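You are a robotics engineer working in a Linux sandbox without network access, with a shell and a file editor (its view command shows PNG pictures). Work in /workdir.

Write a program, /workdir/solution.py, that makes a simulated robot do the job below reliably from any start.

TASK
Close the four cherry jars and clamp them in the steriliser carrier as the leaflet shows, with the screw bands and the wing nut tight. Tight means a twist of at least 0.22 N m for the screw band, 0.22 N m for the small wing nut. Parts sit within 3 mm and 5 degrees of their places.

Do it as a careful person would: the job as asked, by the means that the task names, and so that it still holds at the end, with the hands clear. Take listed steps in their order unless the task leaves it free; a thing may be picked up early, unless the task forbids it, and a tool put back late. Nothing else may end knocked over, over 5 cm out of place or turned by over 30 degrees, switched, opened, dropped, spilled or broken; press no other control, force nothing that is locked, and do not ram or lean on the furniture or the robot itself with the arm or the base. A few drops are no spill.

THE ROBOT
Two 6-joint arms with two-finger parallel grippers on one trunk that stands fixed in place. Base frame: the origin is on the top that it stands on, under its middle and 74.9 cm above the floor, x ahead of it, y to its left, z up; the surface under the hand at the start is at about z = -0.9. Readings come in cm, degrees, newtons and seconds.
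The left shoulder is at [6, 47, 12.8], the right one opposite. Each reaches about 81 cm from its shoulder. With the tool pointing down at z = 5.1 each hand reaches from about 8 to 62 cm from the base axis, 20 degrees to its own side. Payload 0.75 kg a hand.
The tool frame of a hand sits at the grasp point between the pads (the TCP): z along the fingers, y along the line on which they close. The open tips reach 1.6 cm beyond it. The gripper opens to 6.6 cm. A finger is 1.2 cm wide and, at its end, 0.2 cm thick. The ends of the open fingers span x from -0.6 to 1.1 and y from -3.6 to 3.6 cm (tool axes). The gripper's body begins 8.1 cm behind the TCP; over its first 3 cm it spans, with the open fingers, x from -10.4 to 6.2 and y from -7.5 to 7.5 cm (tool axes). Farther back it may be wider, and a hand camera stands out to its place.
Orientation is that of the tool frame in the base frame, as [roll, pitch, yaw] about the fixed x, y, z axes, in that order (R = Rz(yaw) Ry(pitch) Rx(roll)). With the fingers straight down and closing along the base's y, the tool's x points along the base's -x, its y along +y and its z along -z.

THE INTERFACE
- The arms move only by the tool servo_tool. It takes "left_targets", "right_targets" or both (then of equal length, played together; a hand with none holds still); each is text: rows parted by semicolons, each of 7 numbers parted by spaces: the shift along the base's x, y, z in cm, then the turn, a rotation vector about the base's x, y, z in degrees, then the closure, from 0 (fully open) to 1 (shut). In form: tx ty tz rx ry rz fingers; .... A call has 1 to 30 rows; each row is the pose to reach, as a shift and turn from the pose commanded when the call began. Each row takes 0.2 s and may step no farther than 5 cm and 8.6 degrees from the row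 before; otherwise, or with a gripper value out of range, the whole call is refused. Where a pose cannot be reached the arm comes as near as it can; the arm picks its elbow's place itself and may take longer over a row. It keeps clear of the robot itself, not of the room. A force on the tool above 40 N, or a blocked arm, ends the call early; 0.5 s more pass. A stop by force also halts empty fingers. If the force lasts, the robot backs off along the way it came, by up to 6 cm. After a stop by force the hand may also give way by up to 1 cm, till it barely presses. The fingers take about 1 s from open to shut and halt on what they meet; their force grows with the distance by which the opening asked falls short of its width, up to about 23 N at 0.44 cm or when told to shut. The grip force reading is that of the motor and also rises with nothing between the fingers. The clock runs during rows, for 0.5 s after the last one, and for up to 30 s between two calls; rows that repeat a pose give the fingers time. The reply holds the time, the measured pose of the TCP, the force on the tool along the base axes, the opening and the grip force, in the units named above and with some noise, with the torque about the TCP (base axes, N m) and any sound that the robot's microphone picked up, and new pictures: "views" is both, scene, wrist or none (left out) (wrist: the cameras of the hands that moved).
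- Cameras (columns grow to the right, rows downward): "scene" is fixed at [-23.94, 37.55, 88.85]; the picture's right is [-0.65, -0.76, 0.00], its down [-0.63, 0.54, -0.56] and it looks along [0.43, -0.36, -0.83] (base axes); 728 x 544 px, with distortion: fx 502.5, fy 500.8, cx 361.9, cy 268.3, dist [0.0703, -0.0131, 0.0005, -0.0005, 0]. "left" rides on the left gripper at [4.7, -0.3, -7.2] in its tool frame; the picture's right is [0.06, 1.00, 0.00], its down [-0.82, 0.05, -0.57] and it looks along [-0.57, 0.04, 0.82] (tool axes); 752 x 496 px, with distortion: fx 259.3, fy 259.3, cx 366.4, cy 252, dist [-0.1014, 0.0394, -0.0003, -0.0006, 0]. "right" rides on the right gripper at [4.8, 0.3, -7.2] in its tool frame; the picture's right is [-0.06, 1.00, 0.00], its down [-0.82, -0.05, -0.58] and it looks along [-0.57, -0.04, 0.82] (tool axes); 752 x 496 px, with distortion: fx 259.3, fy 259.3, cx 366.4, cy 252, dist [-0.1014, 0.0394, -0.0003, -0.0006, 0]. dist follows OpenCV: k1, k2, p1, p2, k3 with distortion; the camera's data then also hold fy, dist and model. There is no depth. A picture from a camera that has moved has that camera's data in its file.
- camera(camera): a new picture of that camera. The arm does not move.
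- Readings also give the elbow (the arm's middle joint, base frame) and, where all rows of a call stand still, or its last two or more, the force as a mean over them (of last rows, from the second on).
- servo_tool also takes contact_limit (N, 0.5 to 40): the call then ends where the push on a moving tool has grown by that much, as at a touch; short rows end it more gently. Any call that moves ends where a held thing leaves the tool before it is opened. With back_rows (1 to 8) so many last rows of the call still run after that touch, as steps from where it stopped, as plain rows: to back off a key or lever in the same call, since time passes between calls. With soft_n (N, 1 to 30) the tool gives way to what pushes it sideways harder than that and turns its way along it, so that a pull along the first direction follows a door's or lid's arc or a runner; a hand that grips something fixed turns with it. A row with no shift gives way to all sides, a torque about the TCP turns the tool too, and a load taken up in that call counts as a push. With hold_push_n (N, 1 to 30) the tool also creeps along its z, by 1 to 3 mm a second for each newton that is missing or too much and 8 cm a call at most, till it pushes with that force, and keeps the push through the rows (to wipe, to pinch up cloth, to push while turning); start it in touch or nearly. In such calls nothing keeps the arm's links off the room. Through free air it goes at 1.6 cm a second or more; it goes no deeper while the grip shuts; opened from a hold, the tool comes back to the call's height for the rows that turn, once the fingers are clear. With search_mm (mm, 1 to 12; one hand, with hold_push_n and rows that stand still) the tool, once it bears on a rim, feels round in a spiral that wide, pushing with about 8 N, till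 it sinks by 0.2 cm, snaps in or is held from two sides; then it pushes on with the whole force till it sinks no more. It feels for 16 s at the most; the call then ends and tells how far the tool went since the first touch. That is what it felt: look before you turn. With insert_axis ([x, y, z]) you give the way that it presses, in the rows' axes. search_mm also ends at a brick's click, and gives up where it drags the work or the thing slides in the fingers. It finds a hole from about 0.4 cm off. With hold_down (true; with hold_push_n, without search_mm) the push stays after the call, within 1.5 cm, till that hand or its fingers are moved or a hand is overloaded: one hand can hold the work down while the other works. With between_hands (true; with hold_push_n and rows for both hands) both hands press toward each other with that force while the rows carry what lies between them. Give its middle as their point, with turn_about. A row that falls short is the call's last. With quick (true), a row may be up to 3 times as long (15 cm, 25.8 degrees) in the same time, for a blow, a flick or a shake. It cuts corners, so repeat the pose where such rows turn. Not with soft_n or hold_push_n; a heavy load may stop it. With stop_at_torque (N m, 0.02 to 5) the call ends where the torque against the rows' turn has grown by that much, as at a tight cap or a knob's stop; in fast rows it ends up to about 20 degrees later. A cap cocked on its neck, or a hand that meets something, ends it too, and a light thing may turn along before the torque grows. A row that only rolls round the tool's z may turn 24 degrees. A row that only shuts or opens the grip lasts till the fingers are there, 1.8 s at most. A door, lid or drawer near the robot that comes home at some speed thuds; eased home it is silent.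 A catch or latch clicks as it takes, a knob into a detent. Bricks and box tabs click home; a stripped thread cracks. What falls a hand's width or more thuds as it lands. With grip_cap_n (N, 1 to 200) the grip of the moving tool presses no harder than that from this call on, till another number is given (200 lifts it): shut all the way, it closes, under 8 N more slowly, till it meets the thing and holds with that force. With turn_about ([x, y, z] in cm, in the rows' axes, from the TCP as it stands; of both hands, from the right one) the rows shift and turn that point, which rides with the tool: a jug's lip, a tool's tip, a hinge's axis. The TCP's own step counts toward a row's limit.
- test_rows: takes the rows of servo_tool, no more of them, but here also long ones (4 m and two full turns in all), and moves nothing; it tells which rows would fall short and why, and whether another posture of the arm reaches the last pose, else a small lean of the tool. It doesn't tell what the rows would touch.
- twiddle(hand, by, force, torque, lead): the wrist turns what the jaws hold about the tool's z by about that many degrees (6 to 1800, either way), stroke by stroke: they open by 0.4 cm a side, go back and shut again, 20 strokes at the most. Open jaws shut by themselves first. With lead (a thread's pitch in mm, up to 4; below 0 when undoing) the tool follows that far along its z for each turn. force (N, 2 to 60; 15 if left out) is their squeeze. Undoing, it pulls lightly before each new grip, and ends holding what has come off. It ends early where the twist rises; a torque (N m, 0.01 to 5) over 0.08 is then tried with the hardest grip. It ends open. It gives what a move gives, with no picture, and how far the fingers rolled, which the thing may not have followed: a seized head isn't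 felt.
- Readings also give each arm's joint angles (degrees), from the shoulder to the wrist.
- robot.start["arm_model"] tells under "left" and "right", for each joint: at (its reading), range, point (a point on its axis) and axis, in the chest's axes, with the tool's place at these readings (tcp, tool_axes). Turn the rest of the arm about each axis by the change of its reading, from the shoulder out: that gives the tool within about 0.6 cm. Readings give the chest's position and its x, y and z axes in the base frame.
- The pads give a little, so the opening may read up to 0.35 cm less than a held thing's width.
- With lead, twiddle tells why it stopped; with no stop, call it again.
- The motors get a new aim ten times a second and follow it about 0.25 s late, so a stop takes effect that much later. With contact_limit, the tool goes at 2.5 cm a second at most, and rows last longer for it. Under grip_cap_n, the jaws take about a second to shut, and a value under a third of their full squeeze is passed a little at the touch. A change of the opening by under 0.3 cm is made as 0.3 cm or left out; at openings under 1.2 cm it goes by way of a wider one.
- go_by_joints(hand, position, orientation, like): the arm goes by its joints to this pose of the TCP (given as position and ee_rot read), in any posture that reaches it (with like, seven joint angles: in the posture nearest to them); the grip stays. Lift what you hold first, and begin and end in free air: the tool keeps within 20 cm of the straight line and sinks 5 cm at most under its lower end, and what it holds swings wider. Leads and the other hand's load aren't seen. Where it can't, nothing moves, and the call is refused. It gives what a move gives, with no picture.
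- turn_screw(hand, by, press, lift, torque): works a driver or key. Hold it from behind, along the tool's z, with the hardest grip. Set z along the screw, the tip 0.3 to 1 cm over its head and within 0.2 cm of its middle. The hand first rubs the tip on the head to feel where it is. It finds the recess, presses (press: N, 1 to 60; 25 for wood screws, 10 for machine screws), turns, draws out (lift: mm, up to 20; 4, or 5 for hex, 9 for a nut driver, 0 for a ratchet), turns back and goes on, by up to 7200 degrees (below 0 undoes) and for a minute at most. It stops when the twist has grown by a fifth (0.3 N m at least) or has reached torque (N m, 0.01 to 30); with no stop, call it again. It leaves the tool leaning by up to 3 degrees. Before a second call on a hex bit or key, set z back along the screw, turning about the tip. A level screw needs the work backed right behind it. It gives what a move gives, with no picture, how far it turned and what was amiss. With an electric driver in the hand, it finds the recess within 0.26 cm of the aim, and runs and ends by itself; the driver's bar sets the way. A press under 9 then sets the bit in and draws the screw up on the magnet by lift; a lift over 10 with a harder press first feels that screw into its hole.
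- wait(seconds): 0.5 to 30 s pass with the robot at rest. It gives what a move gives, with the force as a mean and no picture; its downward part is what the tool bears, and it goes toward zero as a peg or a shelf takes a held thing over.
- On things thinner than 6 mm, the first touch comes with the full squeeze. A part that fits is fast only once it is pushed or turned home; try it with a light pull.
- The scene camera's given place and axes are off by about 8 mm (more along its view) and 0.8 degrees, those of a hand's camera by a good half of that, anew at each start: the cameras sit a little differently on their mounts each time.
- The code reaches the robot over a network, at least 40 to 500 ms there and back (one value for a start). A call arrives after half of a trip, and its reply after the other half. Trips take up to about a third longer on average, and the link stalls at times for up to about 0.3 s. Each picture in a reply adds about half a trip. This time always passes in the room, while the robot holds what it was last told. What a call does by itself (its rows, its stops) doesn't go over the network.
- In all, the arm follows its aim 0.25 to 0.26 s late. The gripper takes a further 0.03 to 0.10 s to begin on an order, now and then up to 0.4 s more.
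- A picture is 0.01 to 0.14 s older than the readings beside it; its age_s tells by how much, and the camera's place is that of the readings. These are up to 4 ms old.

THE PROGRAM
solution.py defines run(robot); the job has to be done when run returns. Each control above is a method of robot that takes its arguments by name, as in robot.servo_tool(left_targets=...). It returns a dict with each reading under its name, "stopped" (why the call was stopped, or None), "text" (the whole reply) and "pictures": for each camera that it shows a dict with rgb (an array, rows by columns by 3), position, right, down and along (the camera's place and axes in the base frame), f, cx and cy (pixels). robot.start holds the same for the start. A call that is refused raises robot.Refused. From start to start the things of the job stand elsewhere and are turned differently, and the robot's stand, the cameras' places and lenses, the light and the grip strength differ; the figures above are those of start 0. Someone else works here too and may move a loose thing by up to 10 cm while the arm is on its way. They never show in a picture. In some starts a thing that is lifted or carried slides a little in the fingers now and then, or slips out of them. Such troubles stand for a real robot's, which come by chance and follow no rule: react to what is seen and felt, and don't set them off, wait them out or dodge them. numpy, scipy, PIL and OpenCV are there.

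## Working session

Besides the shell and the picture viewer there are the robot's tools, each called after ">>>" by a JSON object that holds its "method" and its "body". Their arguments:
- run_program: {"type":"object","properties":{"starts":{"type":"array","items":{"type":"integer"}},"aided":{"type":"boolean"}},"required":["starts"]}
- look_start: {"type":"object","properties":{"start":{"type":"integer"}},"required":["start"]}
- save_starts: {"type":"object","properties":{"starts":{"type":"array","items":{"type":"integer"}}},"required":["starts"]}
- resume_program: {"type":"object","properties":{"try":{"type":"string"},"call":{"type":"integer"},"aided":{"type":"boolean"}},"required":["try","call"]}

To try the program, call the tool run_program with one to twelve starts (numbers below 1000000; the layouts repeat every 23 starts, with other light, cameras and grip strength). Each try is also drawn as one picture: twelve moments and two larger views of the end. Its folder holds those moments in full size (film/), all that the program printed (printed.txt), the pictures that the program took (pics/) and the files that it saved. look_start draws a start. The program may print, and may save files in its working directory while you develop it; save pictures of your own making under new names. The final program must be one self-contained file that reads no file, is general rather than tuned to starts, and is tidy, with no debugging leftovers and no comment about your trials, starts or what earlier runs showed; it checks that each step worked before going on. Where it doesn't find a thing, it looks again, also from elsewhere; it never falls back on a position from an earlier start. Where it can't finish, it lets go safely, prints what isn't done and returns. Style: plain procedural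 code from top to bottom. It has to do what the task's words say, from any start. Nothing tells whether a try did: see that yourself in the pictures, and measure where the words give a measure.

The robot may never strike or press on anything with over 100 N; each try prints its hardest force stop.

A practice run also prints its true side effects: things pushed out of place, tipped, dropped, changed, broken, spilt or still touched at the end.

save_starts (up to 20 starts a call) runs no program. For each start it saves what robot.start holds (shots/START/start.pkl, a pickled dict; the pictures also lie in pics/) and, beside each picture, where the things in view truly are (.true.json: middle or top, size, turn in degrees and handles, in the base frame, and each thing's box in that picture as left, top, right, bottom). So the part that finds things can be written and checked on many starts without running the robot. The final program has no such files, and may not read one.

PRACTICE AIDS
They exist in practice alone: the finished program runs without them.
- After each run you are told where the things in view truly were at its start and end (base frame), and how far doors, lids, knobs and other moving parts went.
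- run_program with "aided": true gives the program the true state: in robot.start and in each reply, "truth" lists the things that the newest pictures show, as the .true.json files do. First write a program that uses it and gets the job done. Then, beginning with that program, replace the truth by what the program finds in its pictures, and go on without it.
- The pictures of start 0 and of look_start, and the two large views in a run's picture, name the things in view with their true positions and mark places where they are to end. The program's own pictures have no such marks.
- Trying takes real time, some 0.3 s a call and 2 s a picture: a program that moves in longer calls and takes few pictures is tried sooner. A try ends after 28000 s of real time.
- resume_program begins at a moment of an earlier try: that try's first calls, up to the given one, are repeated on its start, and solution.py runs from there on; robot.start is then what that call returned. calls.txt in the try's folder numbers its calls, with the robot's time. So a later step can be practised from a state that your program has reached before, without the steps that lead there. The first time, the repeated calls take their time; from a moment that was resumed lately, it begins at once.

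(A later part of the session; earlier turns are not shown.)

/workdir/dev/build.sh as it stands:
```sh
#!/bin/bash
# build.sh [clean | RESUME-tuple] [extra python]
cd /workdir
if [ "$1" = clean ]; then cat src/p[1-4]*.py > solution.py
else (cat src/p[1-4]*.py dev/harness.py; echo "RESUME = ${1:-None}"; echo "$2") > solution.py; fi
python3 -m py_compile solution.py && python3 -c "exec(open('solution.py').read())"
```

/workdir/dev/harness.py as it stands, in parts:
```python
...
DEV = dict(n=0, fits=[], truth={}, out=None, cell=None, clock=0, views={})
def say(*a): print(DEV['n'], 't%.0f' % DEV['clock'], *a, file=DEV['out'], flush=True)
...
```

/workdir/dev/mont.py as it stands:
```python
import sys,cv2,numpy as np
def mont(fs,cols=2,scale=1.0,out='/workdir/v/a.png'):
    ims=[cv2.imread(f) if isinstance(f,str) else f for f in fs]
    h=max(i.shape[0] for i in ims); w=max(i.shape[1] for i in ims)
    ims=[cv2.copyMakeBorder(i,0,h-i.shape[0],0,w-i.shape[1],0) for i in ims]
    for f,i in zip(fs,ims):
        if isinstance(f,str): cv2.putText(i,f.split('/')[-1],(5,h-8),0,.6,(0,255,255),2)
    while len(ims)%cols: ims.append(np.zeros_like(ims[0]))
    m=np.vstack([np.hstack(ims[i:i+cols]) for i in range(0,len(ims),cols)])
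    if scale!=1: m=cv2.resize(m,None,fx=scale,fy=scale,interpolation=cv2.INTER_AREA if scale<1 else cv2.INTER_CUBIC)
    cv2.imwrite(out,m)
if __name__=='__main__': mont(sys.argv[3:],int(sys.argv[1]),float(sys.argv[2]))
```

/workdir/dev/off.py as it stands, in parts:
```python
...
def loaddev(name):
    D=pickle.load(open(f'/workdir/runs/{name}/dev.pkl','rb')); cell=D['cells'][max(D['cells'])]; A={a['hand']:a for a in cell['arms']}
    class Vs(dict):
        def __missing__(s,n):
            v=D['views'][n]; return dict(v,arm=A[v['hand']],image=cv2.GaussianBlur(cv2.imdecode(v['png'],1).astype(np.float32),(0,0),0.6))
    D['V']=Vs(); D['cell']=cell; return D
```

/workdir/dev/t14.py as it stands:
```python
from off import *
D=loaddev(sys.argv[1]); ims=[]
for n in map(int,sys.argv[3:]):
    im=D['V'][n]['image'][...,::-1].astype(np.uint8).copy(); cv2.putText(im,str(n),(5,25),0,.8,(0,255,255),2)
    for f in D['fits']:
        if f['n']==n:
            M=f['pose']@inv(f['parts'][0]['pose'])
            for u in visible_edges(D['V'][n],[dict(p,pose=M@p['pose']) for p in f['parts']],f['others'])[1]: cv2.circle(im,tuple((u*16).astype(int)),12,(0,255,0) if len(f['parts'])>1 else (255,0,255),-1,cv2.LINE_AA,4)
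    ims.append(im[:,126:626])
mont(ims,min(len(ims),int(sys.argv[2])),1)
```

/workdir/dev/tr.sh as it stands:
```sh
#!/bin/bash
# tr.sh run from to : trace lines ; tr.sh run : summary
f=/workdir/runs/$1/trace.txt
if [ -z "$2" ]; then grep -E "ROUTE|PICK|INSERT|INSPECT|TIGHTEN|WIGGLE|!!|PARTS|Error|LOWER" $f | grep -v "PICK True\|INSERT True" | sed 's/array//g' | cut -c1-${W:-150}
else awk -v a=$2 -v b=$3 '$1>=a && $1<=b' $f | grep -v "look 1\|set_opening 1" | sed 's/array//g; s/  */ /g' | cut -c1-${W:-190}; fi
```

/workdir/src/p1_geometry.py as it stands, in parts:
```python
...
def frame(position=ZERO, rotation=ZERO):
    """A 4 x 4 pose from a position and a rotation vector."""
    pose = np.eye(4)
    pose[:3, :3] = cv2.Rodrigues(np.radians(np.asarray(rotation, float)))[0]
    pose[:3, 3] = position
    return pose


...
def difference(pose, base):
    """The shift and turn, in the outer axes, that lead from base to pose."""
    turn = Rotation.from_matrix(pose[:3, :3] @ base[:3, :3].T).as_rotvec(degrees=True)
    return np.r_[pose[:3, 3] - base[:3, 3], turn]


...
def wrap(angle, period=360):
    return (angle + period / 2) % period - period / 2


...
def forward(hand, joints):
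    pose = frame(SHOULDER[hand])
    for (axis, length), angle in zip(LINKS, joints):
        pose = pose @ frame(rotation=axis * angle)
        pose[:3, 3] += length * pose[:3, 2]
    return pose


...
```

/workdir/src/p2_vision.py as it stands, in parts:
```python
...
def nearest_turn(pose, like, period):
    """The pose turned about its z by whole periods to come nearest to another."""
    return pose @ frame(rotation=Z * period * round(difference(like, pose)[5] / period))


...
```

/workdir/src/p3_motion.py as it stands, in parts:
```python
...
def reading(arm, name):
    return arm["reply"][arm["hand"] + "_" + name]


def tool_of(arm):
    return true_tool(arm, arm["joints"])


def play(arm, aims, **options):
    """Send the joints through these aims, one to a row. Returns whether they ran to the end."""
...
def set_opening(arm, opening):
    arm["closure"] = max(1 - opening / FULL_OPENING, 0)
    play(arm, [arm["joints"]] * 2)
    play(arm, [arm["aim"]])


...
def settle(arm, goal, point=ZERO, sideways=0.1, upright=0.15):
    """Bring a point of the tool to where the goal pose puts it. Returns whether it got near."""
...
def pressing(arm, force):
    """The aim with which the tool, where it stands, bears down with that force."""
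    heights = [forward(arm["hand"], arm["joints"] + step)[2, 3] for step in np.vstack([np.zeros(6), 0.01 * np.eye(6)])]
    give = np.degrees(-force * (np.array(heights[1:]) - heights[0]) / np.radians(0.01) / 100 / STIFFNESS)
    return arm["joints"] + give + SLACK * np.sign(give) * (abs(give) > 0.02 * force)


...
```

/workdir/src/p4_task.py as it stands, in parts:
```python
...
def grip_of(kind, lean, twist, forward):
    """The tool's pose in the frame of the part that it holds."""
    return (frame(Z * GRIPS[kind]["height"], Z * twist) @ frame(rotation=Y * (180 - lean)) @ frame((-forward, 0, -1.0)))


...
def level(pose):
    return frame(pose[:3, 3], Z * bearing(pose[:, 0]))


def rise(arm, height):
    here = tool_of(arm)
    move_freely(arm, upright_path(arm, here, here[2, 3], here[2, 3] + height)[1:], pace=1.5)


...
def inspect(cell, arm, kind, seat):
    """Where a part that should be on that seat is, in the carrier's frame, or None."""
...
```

View /workdir/v/a.png

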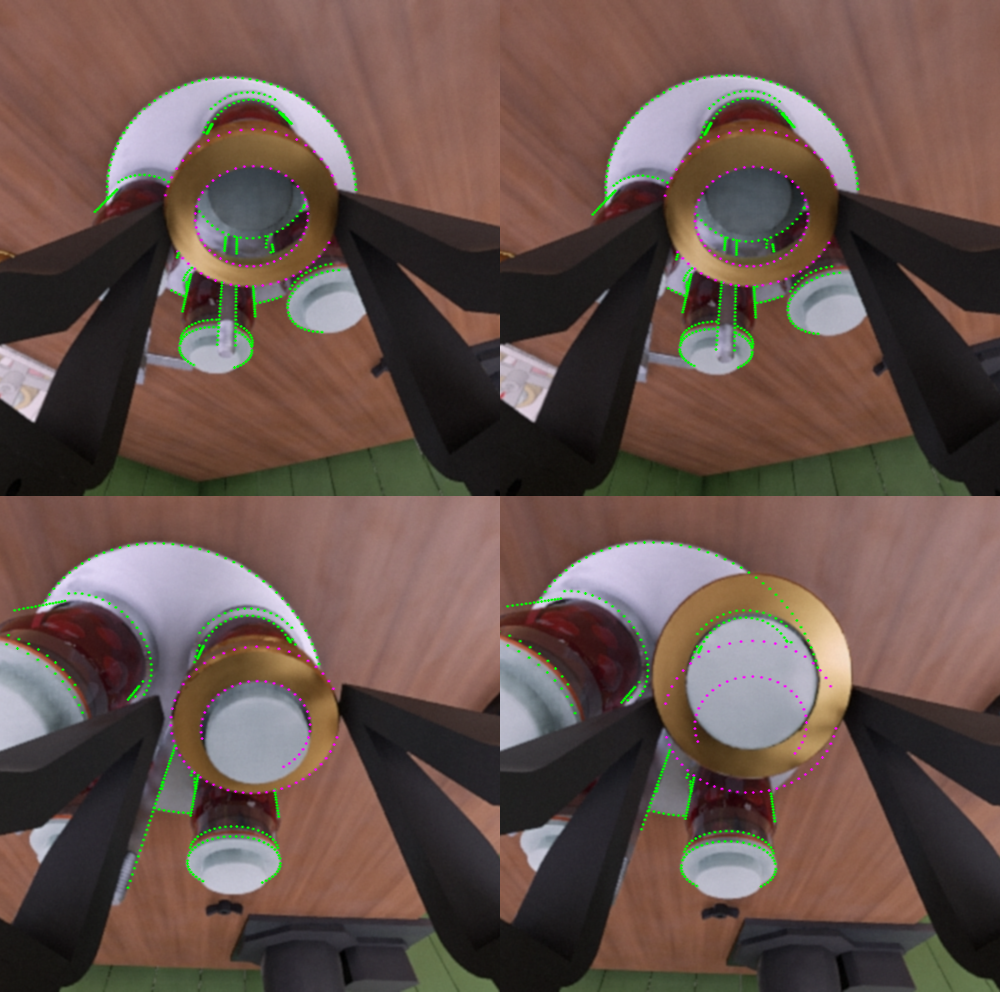

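```bash
cd /workdir && awk '$1>=430 && $1<=604' runs/015_start0/trace.txt | grep -B1 "r screw_home [0-9]" | sed 's/screw_home>//; s/  */ /g' | cut -c1-140; grep -E "^ ?39[3-7]" runs/015_start0/calls.txt | cut -c1-900
```

```text
437 t631 . r let_go>set_opening 1 [22.85 -0.65 9.2 ] tl [ 2.8 -0.5] q5 70.9 F [-0.4, -2.2, -2.8] Tz 0.02 w 6.6 0.0 
438 t634 . r screw_home 15 [22.71 -0.55 9.84] tl [ 1.3 -0.3] q5 -34.4 F [-2.8, -6.5, -2.1] Tz -0.03 w 6.6 0.0 
--
475 t674 . r let_go>set_opening 1 [22.63 -0.48 8.76] tl [ 2.1 -0.8] q5 78.5 F [1.1, 3.8, -1.1] Tz 0.05 w 6.6 0.0 
476 t678 . r screw_home 16 [22.61 -0.45 9.38] tl [ 0.7 -0.7] q5 -34.7 F [-1.4, -3.0, -1.2] Tz -0.05 w 6.6 0.1 
--
512 t716 . r let_go>set_opening 1 [22.71 -0.49 8.9 ] tl [ 2.7 -0.9] q5 80.5 F [-1.3, -1.9, -1.4] Tz -0.08 w 6.6 0.1 
513 t720 . r screw_home 16 [22.59 -0.43 9.49] tl [ 1.2 -0.8] q5 -35.9 F [-0.9, -3.7, -0.8] Tz -0.08 w 6.6 0.1 
--
540 t752 . r let_go>set_opening 1 [22.14 -0.32 8.33] tl [ 0.9 -0.7] q5 80.6 F [1.1, 1.5, -1.1] Tz -0.1 w 6.57 0.0 
541 t755 . r screw_home 16 [22.52 -0.25 9.15] tl [-0.4 -0.5] q5 -35.8 F [-0.5, -4.0, -0.7] Tz -0.07 w 6.57 0.4 
--
574 t790 . r let_go>set_opening 1 [22.59 -0.35 9.1 ] tl [ 2.3 -0.4] q5 93.7 F [2.0, 3.6, -1.1] Tz -0.02 w 6.6 0.1 
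575 t795 . r screw_home 18 [22.53 -0.16 9.93] tl [ 0.6 -0.5] q5 -35.5 F [-3.2, -8.0, -0.8] Tz -0.01 w 6.6 0.1 
--
602 t824 . r let_go>set_opening 1 [22.37 -0.61 8.73] tl [ 1.8 -2.7] q5 90.9 F [0.1, -1.9, -0.8] Tz 0.04 w 6.6 0.1 
603 t828 . r screw_home 17 [22.48 -0.71 8.67] tl [ 1.8 -2.8] q5 -34.1 F [0.7, 4.7, -0.1] Tz -0.03 w 6.6 0.1 
393 574.0 s servo_tool
394 574.8 s servo_tool
395 575.8 s servo_tool
396 576.5 s servo_tool
397 579.9 s servo_tool
```

```bash
cd /workdir && cat > dev/x2.py <<'E'
def tell(arm, tag):
    T = tool_of(arm)
    t = {x['name'][-3:]: x for x in DEV['truth'] if norm(x['centre'][:2] - T[:2, 3]) < 3}
    say('X', tag, 'z %.2f' % (T[2, 3] - DEV['cell']['table']), 'q5 %.1f lag %.2f' % (arm['joints'][5], (arm['aim'] - arm['joints'])[5]), reading(arm, 'wrist_force')[2], reading(arm, 'wrist_torque')[2], reading(arm, 'grip_width'), t['jar']['yaw'], wrap(t['and']['yaw'] - t['jar']['yaw']), t['and']['foot_top_z'])
def fit_all(cell, kind):
    if kind != 'band': return
    arm = cell['arms'][0]; seat = level(inspect(cell, arm, 'band', frame((-4.2, -4.2, 7.1))))
    grip = grip_of('band', 0, 0, 0)
    pose = nearest_turn(cell['carrier'] @ seat, tool_of(arm) @ inv(grip), 1)
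    settle(arm, pose @ grip, sideways=0.07); set_opening(arm, 0); e5 = np.eye(6)[5]
    for force, step, rows, n in ((8, 1, 1, 12), (8, 3, 1, 4), (12, 2, 1, 4), (12, 4, 1, 4), (16, 2, 1, 4), (16, 4, 1, 4), (20, 3, 1, 4), (24, 3, 1, 4)):
        aim = np.r_[pressing(arm, force)[:5], arm['aim'][5]]; play(arm, [aim] * 2, views='wrist'); tell(arm, 'F%d step %d' % (force, step))
        for k in range(n):
            aim = aim + step * e5; play(arm, [aim], views='wrist'); tell(arm, '')
    raise RuntimeError('x')
def let_go(arm): pass
def park(*a): pass
E
dev/build.sh '("015_start0",479)' "$(cat dev/x2.py)"
```

```text
(no output)
```

>>> {"method": "resume_program", "body": {"try": "015_start0", "call": 479, "aided": true}}

```text
start 0: the program ran to its end; ended at 724 s after 48 calls; force stops 0; side effects: canner band1 is still touched; picture: runs/017_start0/film.png
truly, at the start (base frame, cm): small cherry jar middle [27.0, 24.0, 2.7], turned -29.0 degrees; glass stopper middle [9.7, 12.1, 0.0], turned 5.0 degrees; small cherry jar middle [41.2, 42.2, 2.7], turned 117.0 degrees; glass stopper middle [51.5, -11.2, 0.0], turned 162.0 degrees; small cherry jar middle [47.1, 30.8, 2.7], turned 66.0 degrees; glass stopper middle [36.0, -15.7, 0.0], turned -10.0 degrees; small cherry jar middle [6.6, 27.0, 2.7], turned -125.0 degrees; glass stopper middle [28.6, -17.4, 0.0], turned -96.0 degrees; hold-down cross middle [48.3, 14.6, 0.2], turned -48.0 degrees; screw band middle [24.1, -40.5, -0.1], turned -132.0 degrees; screw band middle [5.9, -17.0, -0.1], turned -101.0 degrees; screw band middle [49.7, -2.3, -0.1], turned 10.0 degrees; screw band middle [40.2, -28.8, -0.1], turned -85.0 degrees; small wing nut middle [20.8, 32.8, 0.0], turned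 16.0 degrees; steriliser carrier middle [27.3, 3.9, 5.3], turned -87.0 degrees; leaflet middle [72.1, 3.6, 12.3], turned -85.0 degrees
truly, at the end (base frame, cm): small cherry jar middle [22.8, 7.7, 3.5], turned -57.0 degrees; glass stopper middle [31.2, 8.3, 7.4], turned -6.0 degrees; small cherry jar middle [31.7, 0.0, 3.5], turned -102.0 degrees; glass stopper middle [31.7, -0.1, 7.5], turned -147.0 degrees; small cherry jar middle [23.3, -0.7, 3.5], turned -119.0 degrees; glass stopper middle [22.8, 7.7, 7.6], turned 97.0 degrees; small cherry jar middle [31.2, 8.3, 3.5], turned -33.0 degrees; glass stopper middle [23.2, -0.6, 7.4], turned 151.0 degrees; hold-down cross middle [48.3, 14.6, 0.2], turned -48.0 degrees; screw band middle [24.1, -40.5, -0.1], turned -132.0 degrees; screw band middle [23.3, -0.7, 6.9], turned -70.0 degrees; screw band middle [49.7, -2.3, -0.1], turned 10.0 degrees; screw band middle [40.2, -28.8, -0.1], turned -85.0 degrees; small wing nut middle [20.8, 32.8, 0.0], turned 16.0 degrees; steriliser carrier middle [27.3, 3.8, 5.3], turned -87.0 degrees
solution.py", line 1177, in tell
    say('X', tag, 'z %.2f' % (T[2, 3] - DEV['cell']['table']), 'q5 %.1f lag %.2f' % (arm['joints'][5], (arm['aim'] - arm['joints'])[5]), reading(arm, 'wrist_force')[2], reading(arm, 'wrist_torque')[2], reading(arm, 'grip_width'), t['jar']['yaw'], wrap(t['and']['yaw'] - t['jar']['yaw']), t['and']['foot_top_z'])
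                                                                                                                                                                                                                                      ~^^^^^^^
KeyError: 'jar'
```

```bash
cd /workdir && grep " X " runs/017_start0/trace.txt | cut -d' ' -f4-
```

```text
F8 step 1 z 9.08 q5 -33.6 lag -0.11 7.1 0.02 5.71 -66.0 52.0 [6.1, 7.8]
 z 9.08 q5 -32.8 lag 0.14 4.0 0.14 5.71 -67.0 52.0 [6.1, 7.8]
 z 9.07 q5 -32.2 lag 0.46 3.5 0.23 5.71 -68.0 53.0 [6.1, 7.8]
 z 9.08 q5 -31.4 lag 0.73 5.5 0.25 5.71 -68.0 52.0 [6.1, 7.8]
 z 9.08 q5 -30.0 lag 0.31 4.5 0.25 5.71 -70.0 53.0 [6.1, 7.8]
 z 9.08 q5 -29.4 lag 0.73 5.3 0.24 5.71 -70.0 52.0 [6.1, 7.8]
 z 9.08 q5 -28.3 lag 0.62 4.7 0.24 5.71 -71.0 52.0 [6.1, 7.8]
 z 9.08 q5 -27.2 lag 0.50 5.4 0.23 5.71 -72.0 52.0 [6.1, 7.8]
 z 9.07 q5 -26.4 lag 0.71 6.1 0.24 5.71 -73.0 52.0 [6.1, 7.8]
 z 9.08 q5 -25.4 lag 0.70 6.0 0.24 5.71 -74.0 52.0 [6.1, 7.8]
 z 9.08 q5 -24.2 lag 0.54 4.4 0.22 5.71 -75.0 52.0 [6.1, 7.8]
 z 9.08 q5 -23.2 lag 0.46 6.9 0.23 5.71 -76.0 52.0 [6.1, 7.8]
 z 9.08 q5 -22.4 lag 0.74 6.0 0.22 5.71 -77.0 52.0 [6.1, 7.8]
F8 step 3 z 9.07 q5 -22.0 lag 0.30 8.1 0.2 5.71 -77.0 52.0 [6.1, 7.8]
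 z 9.08 q5 -19.3 lag 0.56 4.7 0.21 5.71 -80.0 52.0 [6.1, 7.8]
 z 9.08 q5 -16.0 lag 0.26 3.7 0.24 5.71 -83.0 52.0 [6.1, 7.8]
 z 9.07 q5 -13.0 lag 0.27 4.2 0.17 5.71 -86.0 52.0 [6.1, 7.8]
 z 9.07 q5 -10.3 lag 0.61 6.1 0.32 5.71 -88.0 51.0 [6.1, 7.8]
F12 step 2 z 9.07 q5 -9.9 lag 0.20 8.1 0.22 5.71 -88.0 51.0 [6.1, 7.8]
 z 9.07 q5 -8.3 lag 0.60 9.2 0.28 5.71 -89.0 50.0 [6.1, 7.8]
 z 9.09 q5 -5.9 lag 0.18 8.3 0.27 5.71 -92.0 51.0 [6.1, 7.8]
 z 9.09 q5 -4.6 lag 0.85 10.7 0.38 5.71 -93.0 51.0 [6.1, 7.8]
 z 9.08 q5 -1.8 lag 0.05 10.5 0.31 5.71 -95.0 50.0 [6.1, 7.8]
F12 step 4 z 9.08 q5 -1.5 lag -0.17 10.8 0.07 5.71 -95.0 50.0 [6.1, 7.8]
 z 9.08 q5 2.1 lag 0.17 9.2 0.31 5.71 -99.0 51.0 [6.1, 7.8]
 z 9.07 q5 6.0 lag 0.29 10.8 0.32 5.71 -102.0 50.0 [6.1, 7.8]
 z 9.07 q5 9.7 lag 0.61 11.3 0.37 5.71 -106.0 50.0 [6.1, 7.8]
 z 9.04 q5 14.2 lag 0.11 9.4 0.32 5.71 -110.0 50.0 [6.1, 7.9]
F16 step 2 z 9.02 q5 14.6 lag -0.31 13.8 0.11 5.71 -110.0 50.0 [6.1, 7.9]
 z 9.04 q5 16.0 lag 0.32 12.7 0.41 5.74 -110.0 50.0 [6.1, 7.9]
 z 9.00 q5 17.9 lag 0.44 11.2 0.42 5.74 -111.0 50.0 [6.1, 7.9]
 z 8.87 q5 20.3 lag 0.03 11.2 0.33 5.74 -111.0 50.0 [6.1, 7.9]
 z 8.84 q5 22.7 lag -0.43 9.5 0.2 5.71 -111.0 49.0 [6.1, 7.9]
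F16 step 4 z 8.70 q5 23.1 lag -0.76 11.6 -0.03 5.71 -111.0 50.0 [6.1, 7.8]
 z 8.57 q5 26.5 lag -0.23 10.5 0.21 5.64 -111.0 49.0 [6.1, 7.8]
 z 8.55 q5 30.2 lag 0.10 9.2 0.34 5.64 -114.0 50.0 [6.1, 7.8]
 z 8.47 q5 34.0 lag 0.31 9.5 0.3 5.64 -116.0 50.0 [6.1, 7.8]
 z 8.39 q5 38.2 lag 0.14 8.1 0.27 5.64 -117.0 49.0 [6.1, 7.8]
F20 step 3 z 8.32 q5 38.7 lag -0.36 13.7 0.12 5.64 -117.0 49.0 [6.1, 7.8]
 z 7.67 q5 42.0 lag -0.72 8.1 -0.03 5.41 -116.0 50.0 [6.1, 7.7]
 z 7.68 q5 44.9 lag -0.57 8.8 0.12 5.31 -116.0 49.0 [6.1, 7.8]
 z 7.32 q5 48.0 lag -0.67 11.0 0.16 5.08 -116.0 50.0 [6.1, 7.7]
 z 7.31 q5 50.5 lag -0.18 5.7 0.28 5.05 -117.0 50.0 [6.1, 7.7]
```

```bash
cd /workdir && cat > dev/x3.py <<'E'
def fit_all(cell, kind):
    if kind != 'band': return
    arm = cell['arms'][0]; rise(arm, 6); rise(arm, -1); e = np.eye(6); q0 = arm['joints']; aim = q0.copy(); P0 = tool_of(arm)[:3, 3]
    for d, n in ((0.05 * (e[3] + e[4]), 10), (-0.05 * (e[3] + e[4]), 16), (0.15 * e[1], 7), (-0.15 * e[1], 12)):
        for k in range(n):
            aim = aim + d; play(arm, [aim]); say('X', (aim - q0)[[1, 3]], arm['joints'] - q0, tool_of(arm)[:3, 3] - P0)
    raise RuntimeError('x')
def let_go(arm): pass
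def park(*a): pass
E
dev/build.sh '("015_start0",479)' "$(cat dev/x3.py)"
```

```text
(no output)
```

>>> {"method": "resume_program", "body": {"try": "015_start0", "call": 479}}

```text
start 0: the program ran to its end; ended at 719 s after 47 calls; force stops 0; side effects: none; picture: runs/018_start0/film.png
truly, at the start (base frame, cm): small cherry jar middle [27.0, 24.0, 2.7], turned -29.0 degrees; glass stopper middle [9.7, 12.1, 0.0], turned 5.0 degrees; small cherry jar middle [41.2, 42.2, 2.7], turned 117.0 degrees; glass stopper middle [51.5, -11.2, 0.0], turned 162.0 degrees; small cherry jar middle [47.1, 30.8, 2.7], turned 66.0 degrees; glass stopper middle [36.0, -15.7, 0.0], turned -10.0 degrees; small cherry jar middle [6.6, 27.0, 2.7], turned -125.0 degrees; glass stopper middle [28.6, -17.4, 0.0], turned -96.0 degrees; hold-down cross middle [48.3, 14.6, 0.2], turned -48.0 degrees; screw band middle [24.1, -40.5, -0.1], turned -132.0 degrees; screw band middle [5.9, -17.0, -0.1], turned -101.0 degrees; screw band middle [49.7, -2.3, -0.1], turned 10.0 degrees; screw band middle [40.2, -28.8, -0.1], turned -85.0 degrees; small wing nut middle [20.8, 32.8, 0.0], turned 16.0 degrees; steriliser carrier middle [27.3, 3.9, 5.3], turned -87.0 degrees; leaflet middle [72.1, 3.6, 12.3], turned -85.0 degrees
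truly, at the end (base frame, cm): small cherry jar middle [22.8, 7.7, 3.5], turned -57.0 degrees; glass stopper middle [31.2, 8.3, 7.4], turned -6.0 degrees; small cherry jar middle [31.7, 0.0, 3.5], turned -102.0 degrees; glass stopper middle [31.7, -0.1, 7.5], turned -147.0 degrees; small cherry jar middle [23.4, -0.7, 3.5], turned -66.0 degrees; glass stopper middle [22.8, 7.7, 7.6], turned 98.0 degrees; small cherry jar middle [31.2, 8.3, 3.5], turned -33.0 degrees; glass stopper middle [23.3, -0.7, 7.4], turned -154.0 degrees; hold-down cross middle [48.3, 14.6, 0.2], turned -48.0 degrees; screw band middle [24.1, -40.5, -0.1], turned -132.0 degrees; screw band middle [23.4, -0.7, 6.9], turned -14.0 degrees; screw band middle [49.7, -2.3, -0.1], turned 10.0 degrees; screw band middle [40.2, -28.8, -0.1], turned -85.0 degrees; small wing nut middle [20.8, 32.8, 0.0], turned 16.0 degrees; steriliser carrier middle [27.3, 3.8, 5.3], turned -87.0 degrees
Not done: x
```

```bash
cd /workdir && grep " X " runs/018_start0/trace.txt | cut -d' ' -f4- | sed 's/  */ /g'
```

```text
[0. 0.05] [-0.01 -0.02 0.04 0.06 -0.1 -0.02] [-0. 0.02 -0. ]
[0. 0.1] [ 0.1 -0.02 0.01 -0. 0.01 0.2 ] [-0.08 0.02 0.01]
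[0. 0.15] [ 0.1 -0.02 0.01 -0. 0.01 0.2 ] [-0.08 0.02 0.01]
[0. 0.2] [ 0.1 -0.02 0.01 -0. 0.01 0.2 ] [-0.08 0.02 0.01]
[0. 0.25] [ 0.1 -0.02 0.01 -0. 0.01 0.2 ] [-0.08 0.02 0.01]
[0. 0.3] [ 0.07 0.01 -0.05 0.42 0.32 0.11] [-0.22 -0.02 0.02]
[0. 0.35] [ 0.07 0.04 -0.1 0.36 0.42 0.12] [-0.21 -0.04 0.02]
[0. 0.4] [ 0.07 0.04 -0.1 0.36 0.42 0.12] [-0.21 -0.04 0.02]
[0. 0.45] [ 0.07 0.04 -0.1 0.36 0.42 0.12] [-0.21 -0.04 0.02]
[0. 0.5] [ 0.07 0.04 -0.1 0.36 0.42 0.12] [-0.21 -0.04 0.02]
[0. 0.45] [ 0.07 0.04 -0.1 0.36 0.42 0.12] [-0.21 -0.04 0.02]
[0. 0.4] [ 0.04 0.03 -0.09 0.44 0.48 0.08] [-0.22 -0.06 0.02]
[0. 0.35] [ 0.04 0.03 -0.09 0.44 0.48 0.08] [-0.22 -0.06 0.02]
[0. 0.3] [ 0.04 0.03 -0.09 0.44 0.48 0.08] [-0.22 -0.06 0.02]
[0. 0.25] [ 0.05 -0. -0.02 0.42 0.31 0.1 ] [-0.21 -0.03 0.02]
[0. 0.2] [ 0.07 -0.02 0. 0.39 0.16 0.12] [-0.2 0.01 0.02]
[0. 0.15] [ 0.05 0.05 -0.11 0.42 0.34 0.09] [-0.2 -0.01 0.02]
[0. 0.1] [ 0.05 0.05 -0.11 0.42 0.34 0.09] [-0.2 -0.01 0.02]
[0. 0.05] [ 0.06 -0.08 0.12 0.19 -0.14 0.14] [-0.11 0.04 0.01]
[0. 0.] [ 0.05 -0.1 0.15 0.19 -0.15 0.14] [-0.11 0.03 0.01]
[ 0. -0.05] [ 0.07 -0.03 0.03 0.16 0.12 0.15] [-0.13 -0.01 0.01]
[ 0. -0.1] [ 0.08 0.01 -0.04 0.16 0.15 0.16] [-0.13 0.01 0.01]
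[ 0. -0.15] [ 0.08 0.01 -0.04 0.16 0.15 0.16] [-0.13 0.01 0.01]
[ 0. -0.2] [ 0.06 -0.06 0.08 0.19 -0.13 0.14] [-0.11 0.05 0.01]
[ 0. -0.25] [ 0.06 -0.06 0.08 0.19 -0.13 0.14] [-0.11 0.05 0.01]
[ 0. -0.3] [ 0.09 -0.05 0.3 -0.01 -0.6 0.21] [-0.04 0.11 -0.11]
[ 0.15 -0.3 ] [ 0.07 -0.03 0.27 0.02 -0.45 0.18] [-0.05 0.07 -0.11]
[ 0.3 -0.3] [ 0.07 0.04 0.15 0.02 -0.41 0.18] [-0.04 0.1 -0.11]
[ 0.45 -0.3 ] [ 0.04 -0.07 0.36 -0.23 -0.31 0.07] [ 0.03 -0.05 -0.12]
[ 0.6 -0.3] [ 0.02 -0.03 0.28 -0.2 -0.14 0.04] [ 0.03 -0.08 -0.12]
[ 0.75 -0.3 ] [ 0.03 -0.05 0.31 -0.23 -0.29 0.07] [ 0.04 -0.04 -0.12]
[ 0.9 -0.3] [ 0.04 0.06 0.29 -0.26 -0.52 0.19] [ 0.07 0.04 -0.2 ]
[ 1.05 -0.3 ] [ 0.04 0.12 0.29 -0.26 -0.57 0.19] [ 0.08 0.06 -0.25]
[ 0.9 -0.3] [ 0.07 0.22 0.17 -0.26 -0.19 0.2 ] [ 0.03 -0.01 -0.28]
[ 0.75 -0.3 ] [ 0.08 0.15 0.3 -0.26 -0.24 0.21] [ 0.01 -0.04 -0.28]
[ 0.6 -0.3] [ 0.08 0.26 0.15 -0.29 0.02 0.21] [ 0.01 -0.07 -0.3 ]
[ 0.45 -0.3 ] [ 0.05 0.21 0.24 -0.2 0.04 0.17] [-0.01 -0.11 -0.3 ]
[ 0.3 -0.3] [ 0.05 0.2 0.27 -0.15 -0.43 0.18] [ 0.02 0.04 -0.31]
[ 0.15 -0.3 ] [ 0.07 0.2 0.28 -0.2 -0.35 0.21] [ 0.01 0.01 -0.31]
[ 0. -0.3] [ 0.09 0.21 0.23 -0.17 -0.18 0.22] [-0.03 -0.02 -0.3 ]
[-0.15 -0.3 ] [ 0.04 0.28 -0. -0.14 0.12 0.15] [-0. -0.04 -0.24]
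[-0.3 -0.3] [ 0.05 0.25 0.03 -0.15 -0.25 0.18] [ 0.03 0.07 -0.23]
[-0.45 -0.3 ] [ 0.09 0.24 0.05 -0.17 -0.03 0.21] [-0.02 0. -0.23]
[-0.6 -0.3] [ 0.09 0.24 0.03 -0.17 -0.01 0.21] [-0.02 0. -0.22]
[-0.75 -0.3 ] [ 0.05 0.23 0.06 -0.14 0.1 0.16] [-0.01 -0.06 -0.23]
```

```bash
cd /workdir && W=160 dev/tr.sh 015_start0 280 293 | grep -v let_go; cd dev; cat > t15.py <<'E'
from off import *
D=loaddev('015_start0')
for n in (214,240,265,293,361,605):
    print(n,[(t['name'][-4:],t['centre'][:2],t['foot_top_z'],t['tilt']) for t in D['views'][n]['truth'] if norm(np.array(t['centre'][:2])-(27.3,3.9))<8 and 'stop' in t['name']])
print([t for t in D['views'][605]['truth'] if 'band' in t['name']])
E
python3 t15.py; python3 t14.py 015_start0 2 187 281 293 265
```

```text
280 t423 . r insert>settle 2 [22.25 8.08 9.79] tl [ 0.7 -0.4] q5 -80.4 F [2.9, 14.3, 2.8] Tz 0.05 w 4.79 22.8 
281 t424 . r insert>settle 2 [22.16 7.89 10.15] tl [ 0.5 -0.9] q5 -80.2 F [-2.9, -8.9, -1.6] Tz 0.05 w 4.79 23.2 
282 t425 . r insert>settle 2 [22.23 8.22 10.96] tl [0.7 0.2] q5 -80.2 F [-3.5, -12.3, -2.8] Tz -0.01 w 4.79 22.9 
283 t426 . r insert>settle 2 [22.32 8.21 10.18] tl [ 0.9 -0.1] q5 -80.6 F [3.6, 12.6, 0.4] Tz -0.05 w 4.79 23.1 
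284 t427 . r insert>settle 2 [22.25 8.28 11.15] tl [0.9 0.4] q5 -79.9 F [2.8, 11.8, 1.4] Tz 0.02 w 4.79 23.1 
285 t428 . r insert>settle 2 [22.27 8.07 10.36] tl [ 0.6 -0.5] q5 -80.5 F [2.8, 10.9, 0.4] Tz -0.05 w 4.79 23.1 
286 t429 . r insert>lower 4 [22.24 8.04 9.75] tl [ 0.6 -0.5] q5 -80.4 F [2.3, 10.2, 2.9] Tz 0.09 w 4.79 23.1 
287 t430 . r insert>lower 2 [22.25 8.04 9.75] tl [ 0.6 -0.6] q5 -80.3 F [1.7, 8.4, 3.8] Tz 0.01 w 4.79 22.8 
288 t431 . r insert>lower 2 [22.25 8.04 9.75] tl [ 0.6 -0.6] q5 -80.3 F [1.4, 7.8, 3.1] Tz -0.02 w 4.79 22.9 
288 t431 LOWER 0.20245903842330115
288 t431 INSERT True
292 t435 . r rise 4 [22.27 8.15 12.77] tl [1.2 1.4] q5 -80.3 F [2.8, 9.9, 0.0] Tz -0.03 w 6.57 0.0 
293 t436 fit inspect>find_assembly carrier [26.9 4.01 -1.1 ] yaw 3 d [-0.01 -0.01 0. 0.04 -0.08 0.04] share 0.65 TRUE [27.3, 3.9] -0.9 yaw -87.0 tilt 0
293 t436 fit inspect stopper [22.41 7.9 6.47] yaw 153 d [-0.06 -0.07 0.17 -0.28 -0.21 -0.03] share 1.00 TRUE [22.9, 7.7] 6.6 yaw 98.0 tilt 1
293 t436 INSPECT stopper (([-4.26, 4.14, 7.57]), ([-0.06, -0.06, 0.17, -0.29, -0.2 , -0.03]))
293 t436 ROUTE band [ 5.6 -16.8] merit 2.99 cpu 3.7 right to [22.94 -0.42] lean 0
214 [('pper', [23.5, -0.5], [6.5, 8.4], 0)]
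240 [('pper', [31.2, 8.4], [6.5, 8.4], 0), ('pper', [23.5, -0.5], [6.5, 8.4], 0)]
265 [('pper', [31.2, 8.4], [6.5, 8.4], 0), ('pper', [31.7, 0.0], [6.5, 8.5], 1), ('pper', [23.5, -0.5], [6.5, 8.4], 0)]
293 [('pper', [31.2, 8.4], [6.5, 8.4], 0), ('pper', [31.7, 0.0], [6.5, 8.5], 1), ('pper', [22.9, 7.7], [6.6, 8.6], 1), ('pper', [23.5, -0.5], [6.5, 8.4], 0)]
361 [('pper', [31.2, 8.4], [6.5, 8.4], 0), ('pper', [31.7, 0.0], [6.5, 8.5], 1), ('pper', [22.9, 7.7], [6.6, 8.6], 1), ('pper', [23.4, -0.4], [6.5, 8.4], 0)]
605 [('pper', [31.2, 8.3], [6.5, 8.4], 0), ('pper', [31.6, -0.1], [6.5, 8.5], 1), ('pper', [22.8, 7.7], [6.6, 8.6], 1), ('pper', [23.2, -0.6], [6.5, 8.4], 0)]
[{'name': 'screw band', 'centre': [24.1, -40.5, -0.1], 'size': [5.8, 5.8, 1.6], 'yaw': -132.0, 'tilt': 0, 'foot_top_z': [-0.9, 0.7]}, {'name': 'screw band', 'centre': [23.2, -0.6, 6.9], 'size': [5.8, 5.8, 1.6], 'yaw': -94.0, 'tilt': 0, 'foot_top_z': [6.1, 7.7]}, {'name': 'screw band', 'centre': [49.7, -2.3, -0.1], 'size': [5.8, 5.8, 1.6], 'yaw': 10.0, 'tilt': 0, 'foot_top_z': [-0.9, 0.7]}, {'name': 'screw band', 'centre': [40.2, -28.8, -0.1], 'size': [5.8, 5.8, 1.6], 'yaw': -85.0, 'tilt': 0, 'foot_top_z': [-0.9, 0.7]}]Traceback (most recent call last):
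  File "/workdir/dev/t14.py", line 4, in <module>
    im=D['V'][n]['image'][...,::-1].astype(np.uint8).copy(); cv2.putText(im,str(n),(5,25),0,.8,(0,255,255),2)
       ~~~~~~^^^
  File "/workdir/dev/off.py", line 45, in __missing__
    v=D['views'][n]; return dict(v,arm=A[v['hand']],image=cv2.GaussianBlur(cv2.imdecode(v['png'],1).astype(np.float32),(0,0),0.6))
      ~~~~~~~~~~^^^
KeyError: 281
```

View /workdir/v/a.png

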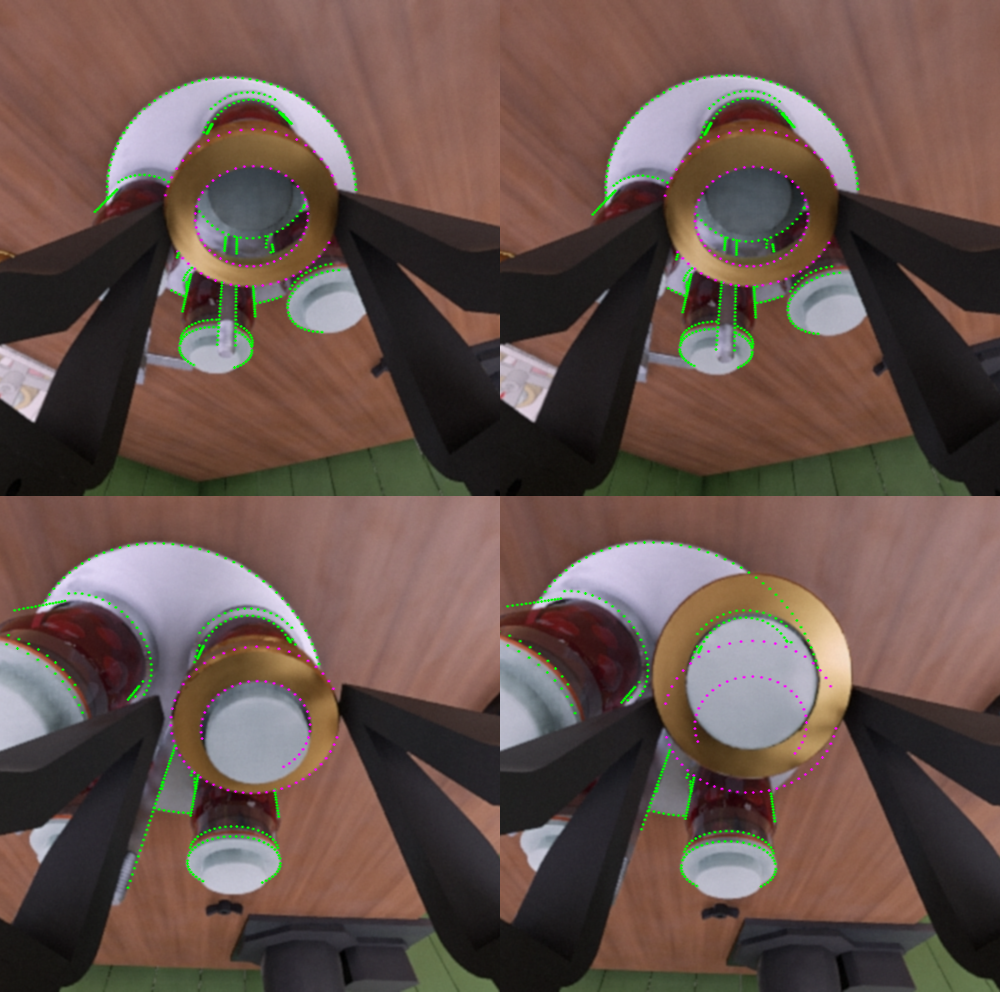

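```bash
cd /workdir && cat > dev/x3.py <<'E'
def torques(arm):
    T = forward(arm['hand'], arm['joints']); w = np.r_[np.array(reading(arm, 'wrist_force')) / 100, np.radians(reading(arm, 'wrist_torque'))]
    return np.array([-difference(forward(arm['hand'], arm['joints'] + s), T) @ w / np.radians(0.01) for s in 0.01 * np.eye(6)])
def fit_all(cell, kind):
    if kind != 'band': return
    arm = cell['arms'][0]; rise(arm, 8); rise(arm, -1); e = np.eye(6); q0 = arm['joints']; aim = q0.copy(); P0 = tool_of(arm)[:3, 3]
    for d, n in ((0.3, 6), (-0.3, 11), (0.3, 8), (-3, 1), (3, 1), (-2, 1), (2, 1)):
        for k in range(n):
            aim = aim + d * (e[1] + e[2] + e[5] + e[0]); play(arm, [aim] * 2); say('X', '%.1f' % (aim - q0)[1], (aim - arm['joints'])[[0, 1, 2, 5]], torques(arm)[[0, 1, 2, 5]])
    raise RuntimeError('x')
def let_go(arm): pass
def park(*a): pass
E
dev/build.sh '("015_start0",479)' "$(cat dev/x3.py)"
```

```text
(no output)
```

>>> {"method": "resume_program", "body": {"try": "015_start0", "call": 479}}

```text
start 0: the program ran to its end; ended at 708 s after 28 calls; force stops 0; side effects: none; picture: runs/019_start0/film.png
truly, at the start (base frame, cm): small cherry jar middle [27.0, 24.0, 2.7], turned -29.0 degrees; glass stopper middle [9.7, 12.1, 0.0], turned 5.0 degrees; small cherry jar middle [41.2, 42.2, 2.7], turned 117.0 degrees; glass stopper middle [51.5, -11.2, 0.0], turned 162.0 degrees; small cherry jar middle [47.1, 30.8, 2.7], turned 66.0 degrees; glass stopper middle [36.0, -15.7, 0.0], turned -10.0 degrees; small cherry jar middle [6.6, 27.0, 2.7], turned -125.0 degrees; glass stopper middle [28.6, -17.4, 0.0], turned -96.0 degrees; hold-down cross middle [48.3, 14.6, 0.2], turned -48.0 degrees; screw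 band middle [24.1, -40.5, -0.1], turned -132.0 degrees; screw band middle [5.9, -17.0, -0.1], turned -101.0 degrees; screw band middle [49.7, -2.3, -0.1], turned 10.0 degrees; screw band middle [40.2, -28.8, -0.1], turned -85.0 degrees; small wing nut middle [20.8, 32.8, 0.0], turned 16.0 degrees; steriliser carrier middle [27.3, 3.9, 5.3], turned -87.0 degrees; leaflet middle [72.1, 3.6, 12.3], turned -85.0 degrees
truly, at the end (base frame, cm): small cherry jar middle [22.8, 7.7, 3.5], turned -57.0 degrees; glass stopper middle [31.2, 8.3, 7.4], turned -6.0 degrees; small cherry jar middle [31.7, 0.0, 3.5], turned -102.0 degrees; glass stopper middle [31.7, -0.1, 7.5], turned -147.0 degrees; small cherry jar middle [23.4, -0.7, 3.5], turned -66.0 degrees; glass stopper middle [22.8, 7.7, 7.6], turned 98.0 degrees; small cherry jar middle [31.2, 8.3, 3.5], turned -33.0 degrees; glass stopper middle [23.3, -0.7, 7.4], turned -154.0 degrees; hold-down cross middle [48.3, 14.6, 0.2], turned -48.0 degrees; screw band middle [24.1, -40.5, -0.1], turned -132.0 degrees; screw band middle [23.4, -0.7, 6.9], turned -14.0 degrees; screw band middle [49.7, -2.3, -0.1], turned 10.0 degrees; screw band middle [40.2, -28.8, -0.1], turned -85.0 degrees; small wing nut middle [20.8, 32.8, 0.0], turned 16.0 degrees; steriliser carrier middle [27.3, 3.8, 5.3], turned -87.0 degrees
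urn r
                                 ~^^^^^^^^^
  File "solution.py", line 478, in play
    reply = arm["robot"].servo_tool(**{hand + "_targets": text}, **options)
  File "solution.py", line 1124, in servo_tool
    r = s.r.servo_tool(**k); DEV['n'] += 1; DEV['clock'] = r['clock']; h = 'left' if 'left_targets' in k else 'right'; c = DEV['cell']
           ~~~~~~~~~~~~^^
Refused: row 1 steps farther than a row can; nothing moved
```

```bash
cd /workdir && grep " X " runs/019_start0/trace.txt | cut -d' ' -f4- | sed 's/  */ /g'
```

```text
0.3 [0.11 0.29 0.07 0.1 ] [0.02 1.03 1.5 0.01]
0.6 [ 0.06 0.63 -0.1 0.06] [0.1 0.76 1.21 0.03]
0.9 [-0.09 0.9 -0.19 -0.1 ] [0.41 0.64 0.93 0.06]
1.2 [-0.06 0.84 0.08 -0.08] [-0.1 0.94 0.45 0.06]
1.5 [-0.05 0.78 0.08 -0.07] [ 0.04 0.54 -0.14 0.06]
1.8 [ 0.11 0.86 -0.41 0.08] [-0.15 0.06 -0.54 0.04]
1.5 [-0.19 0.51 -0.66 -0.23] [ 0.08 -0.29 -0.95 0. ]
1.2 [-0.34 0.24 -0.87 -0.37] [ 0.19 -0.68 -0.5 -0.03]
0.9 [-0.37 -0.08 -1.1 -0.41] [-0.25 -1.02 -1. -0.06]
0.6 [-0.28 -0.32 -0.91 -0.3 ] [-0.44 -1.43 -1.41 -0.03]
0.3 [-0.59 -0.63 -0.7 -0.61] [-0.07 -1.15 -0.82 -0.07]
0.0 [-0.25 -0.75 -0.42 -0.25] [ 0.39 -1.13 -0.82 -0.04]
-0.3 [-0.27 -0.32 -0.66 -0.28] [ 0.07 -0.45 0.3 -0.06]
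-0.6 [-0.41 -0.26 -1.03 -0.42] [ 0.57 -1.02 -0.3 -0.09]
-0.9 [-0.44 -0.48 -1.15 -0.46] [-0.04 -1.06 -0.67 -0.07]
-1.2 [-0.36 -0.18 -1.26 -0.5 ] [ 0.02 -1.26 -0.51 -0.08]
-1.5 [-0.41 -0.33 -1.38 -0.54] [ 0.43 -1.56 -1.07 -0.07]
-1.2 [-0.09 -0.06 -0.94 -0.23] [ 0.06 -0.64 0.05 0.02]
-0.9 [-0.02 0.24 -0.64 -0.13] [ 0.34 -1.19 -1.62 0.05]
-0.6 [-0.09 0.49 -0.26 -0.22] [-0.14 0.24 0.23 0.07]
-0.3 [0.11 0.78 0.06 0.01] [ 0.21 -0.07 -0.96 0.02]
0.0 [-0.05 0.91 0.24 -0.06] [0.64 0.98 0.56 0.03]
0.3 [0.01 0.79 0.27 0.01] [-0.31 0.99 0.32 0.07]
0.6 [ 0.07 1.03 -0.11 -0.04] [0.42 1.26 1.11 0.03]
0.9 [ 0.07 0.91 -0.02 -0.04] [0. 0.88 0.99 0.06]
```

```bash
cd /workdir && grep -h -i "short\|reach" runs/0{0,1}*/printed.txt | cut -c1-420 | awk '!s[substr($0,40,50)]++' | head -8; grep -n "test_rows" dev/e*.py dev/lib*.py | cut -c1-260
```

```text
dict_keys(['stopped', 'text', 'left hand would fall short', 'truth', 'pictures'])
left hand would fall short: row 1 (row 1: joint 5 at its end (1 is at the shoulder); short by 41.8 cm and 0.0 degrees; no clear posture reaches the last pose from here)
(9.9, 3.9, 6)  -180:- -150:- -120:- -90:- -60:- -30:- 0:- 30:- 60:- 90:- 120:row 1, 2 (row 1: joint 6 at its end (1 is at the shoulder); short by 4.8 cm and 26.0 degre 150:-
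(6, 12, 2)  -180:- -150:- -120:- -90:- -60:- -30:- 0:- 30:- 60:- 90:row 1, 2 (row 1: joint 6 at its end (1 is at the shoulder); short by 1.0 cm and 5.0 degree 120:row 1, 2 (row 1: joint 6 at its end (1 is at the shoulder); short by 5.0 cm and 30.0 degre 150:-
(8.2, 7.9, 6)  -180:- -150:- -120:- -90:- -60:- -30:- 0:- 30:- 60:- 90:row 1, 2 (row 1: joint 6 at its end (1 is at the shoulder); short by 0.5 cm and 2.0 degree 120:row 1, 2 (row 1: joint 6 at its end (1 is at the shoulder); short by 4.7 cm and 28.0 degre 150:-
(11, -2.4, 2.5)  -180:row 2 (row 2: the arm would meet the robot's body; short by 2.2 cm and 0.0 degrees; no cle -150:- -120:- -90:- -60:- -30:- 0:- 30:- 60:- 90:- 120:row 1, 2 (row 1: joint 6 at its end (1 is at the shoulder); short by 5.3 cm and 26.0 degre 150:-
(4, 30, 2)  -180:row 2 (row 2: the arm would meet the robot's body; short by 0.3 cm and 0.0 degrees; no cle -150:row 2 (row 2: the arm would meet the robot's body; short by 2.5 cm and 0.0 degrees; no cle -120:- -90:- -60:- -30:row 2 (row 2: the arm would meet the robot's body; short by 3.0 cm and 0.0 degrees; no cle 0:row 2 (row 2: the arm would meet the robot's body; short by 1.8 cm and 0.0 degrees; no cle 30:row 2 
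(-3.8, 30, 6)  -180:- -150:- -120:- -90:- -60:- -30:- 0:- 30:- 60:row 1, 2 (row 1: joint 6 at its end (1 is at the shoulder); short by 1.0 cm and 3.0 degree 90:row 1, 2 (row 1: joint 6 at its end (1 is at the shoulder); short by 5.5 cm and 21.0 degre 120:row 1, 2 (row 1: joint 6 at its end (1 is at the shoulder); short by 9.0 cm and 41.0 degre 150:-
dev/e1.py:25:        r=robot.test_rows(left_targets='0 -80 0 0 0 0 0'); print(r.keys()); print(r['text'])
dev/e8.py:55:                r=robot.test_rows(left_targets=';'.join(' '.join('%.3f'%v for v in [*difference(tool_pose(np.array(p)+Z*dz,hd),a['command']),0]) for dz in (14,0)))
```

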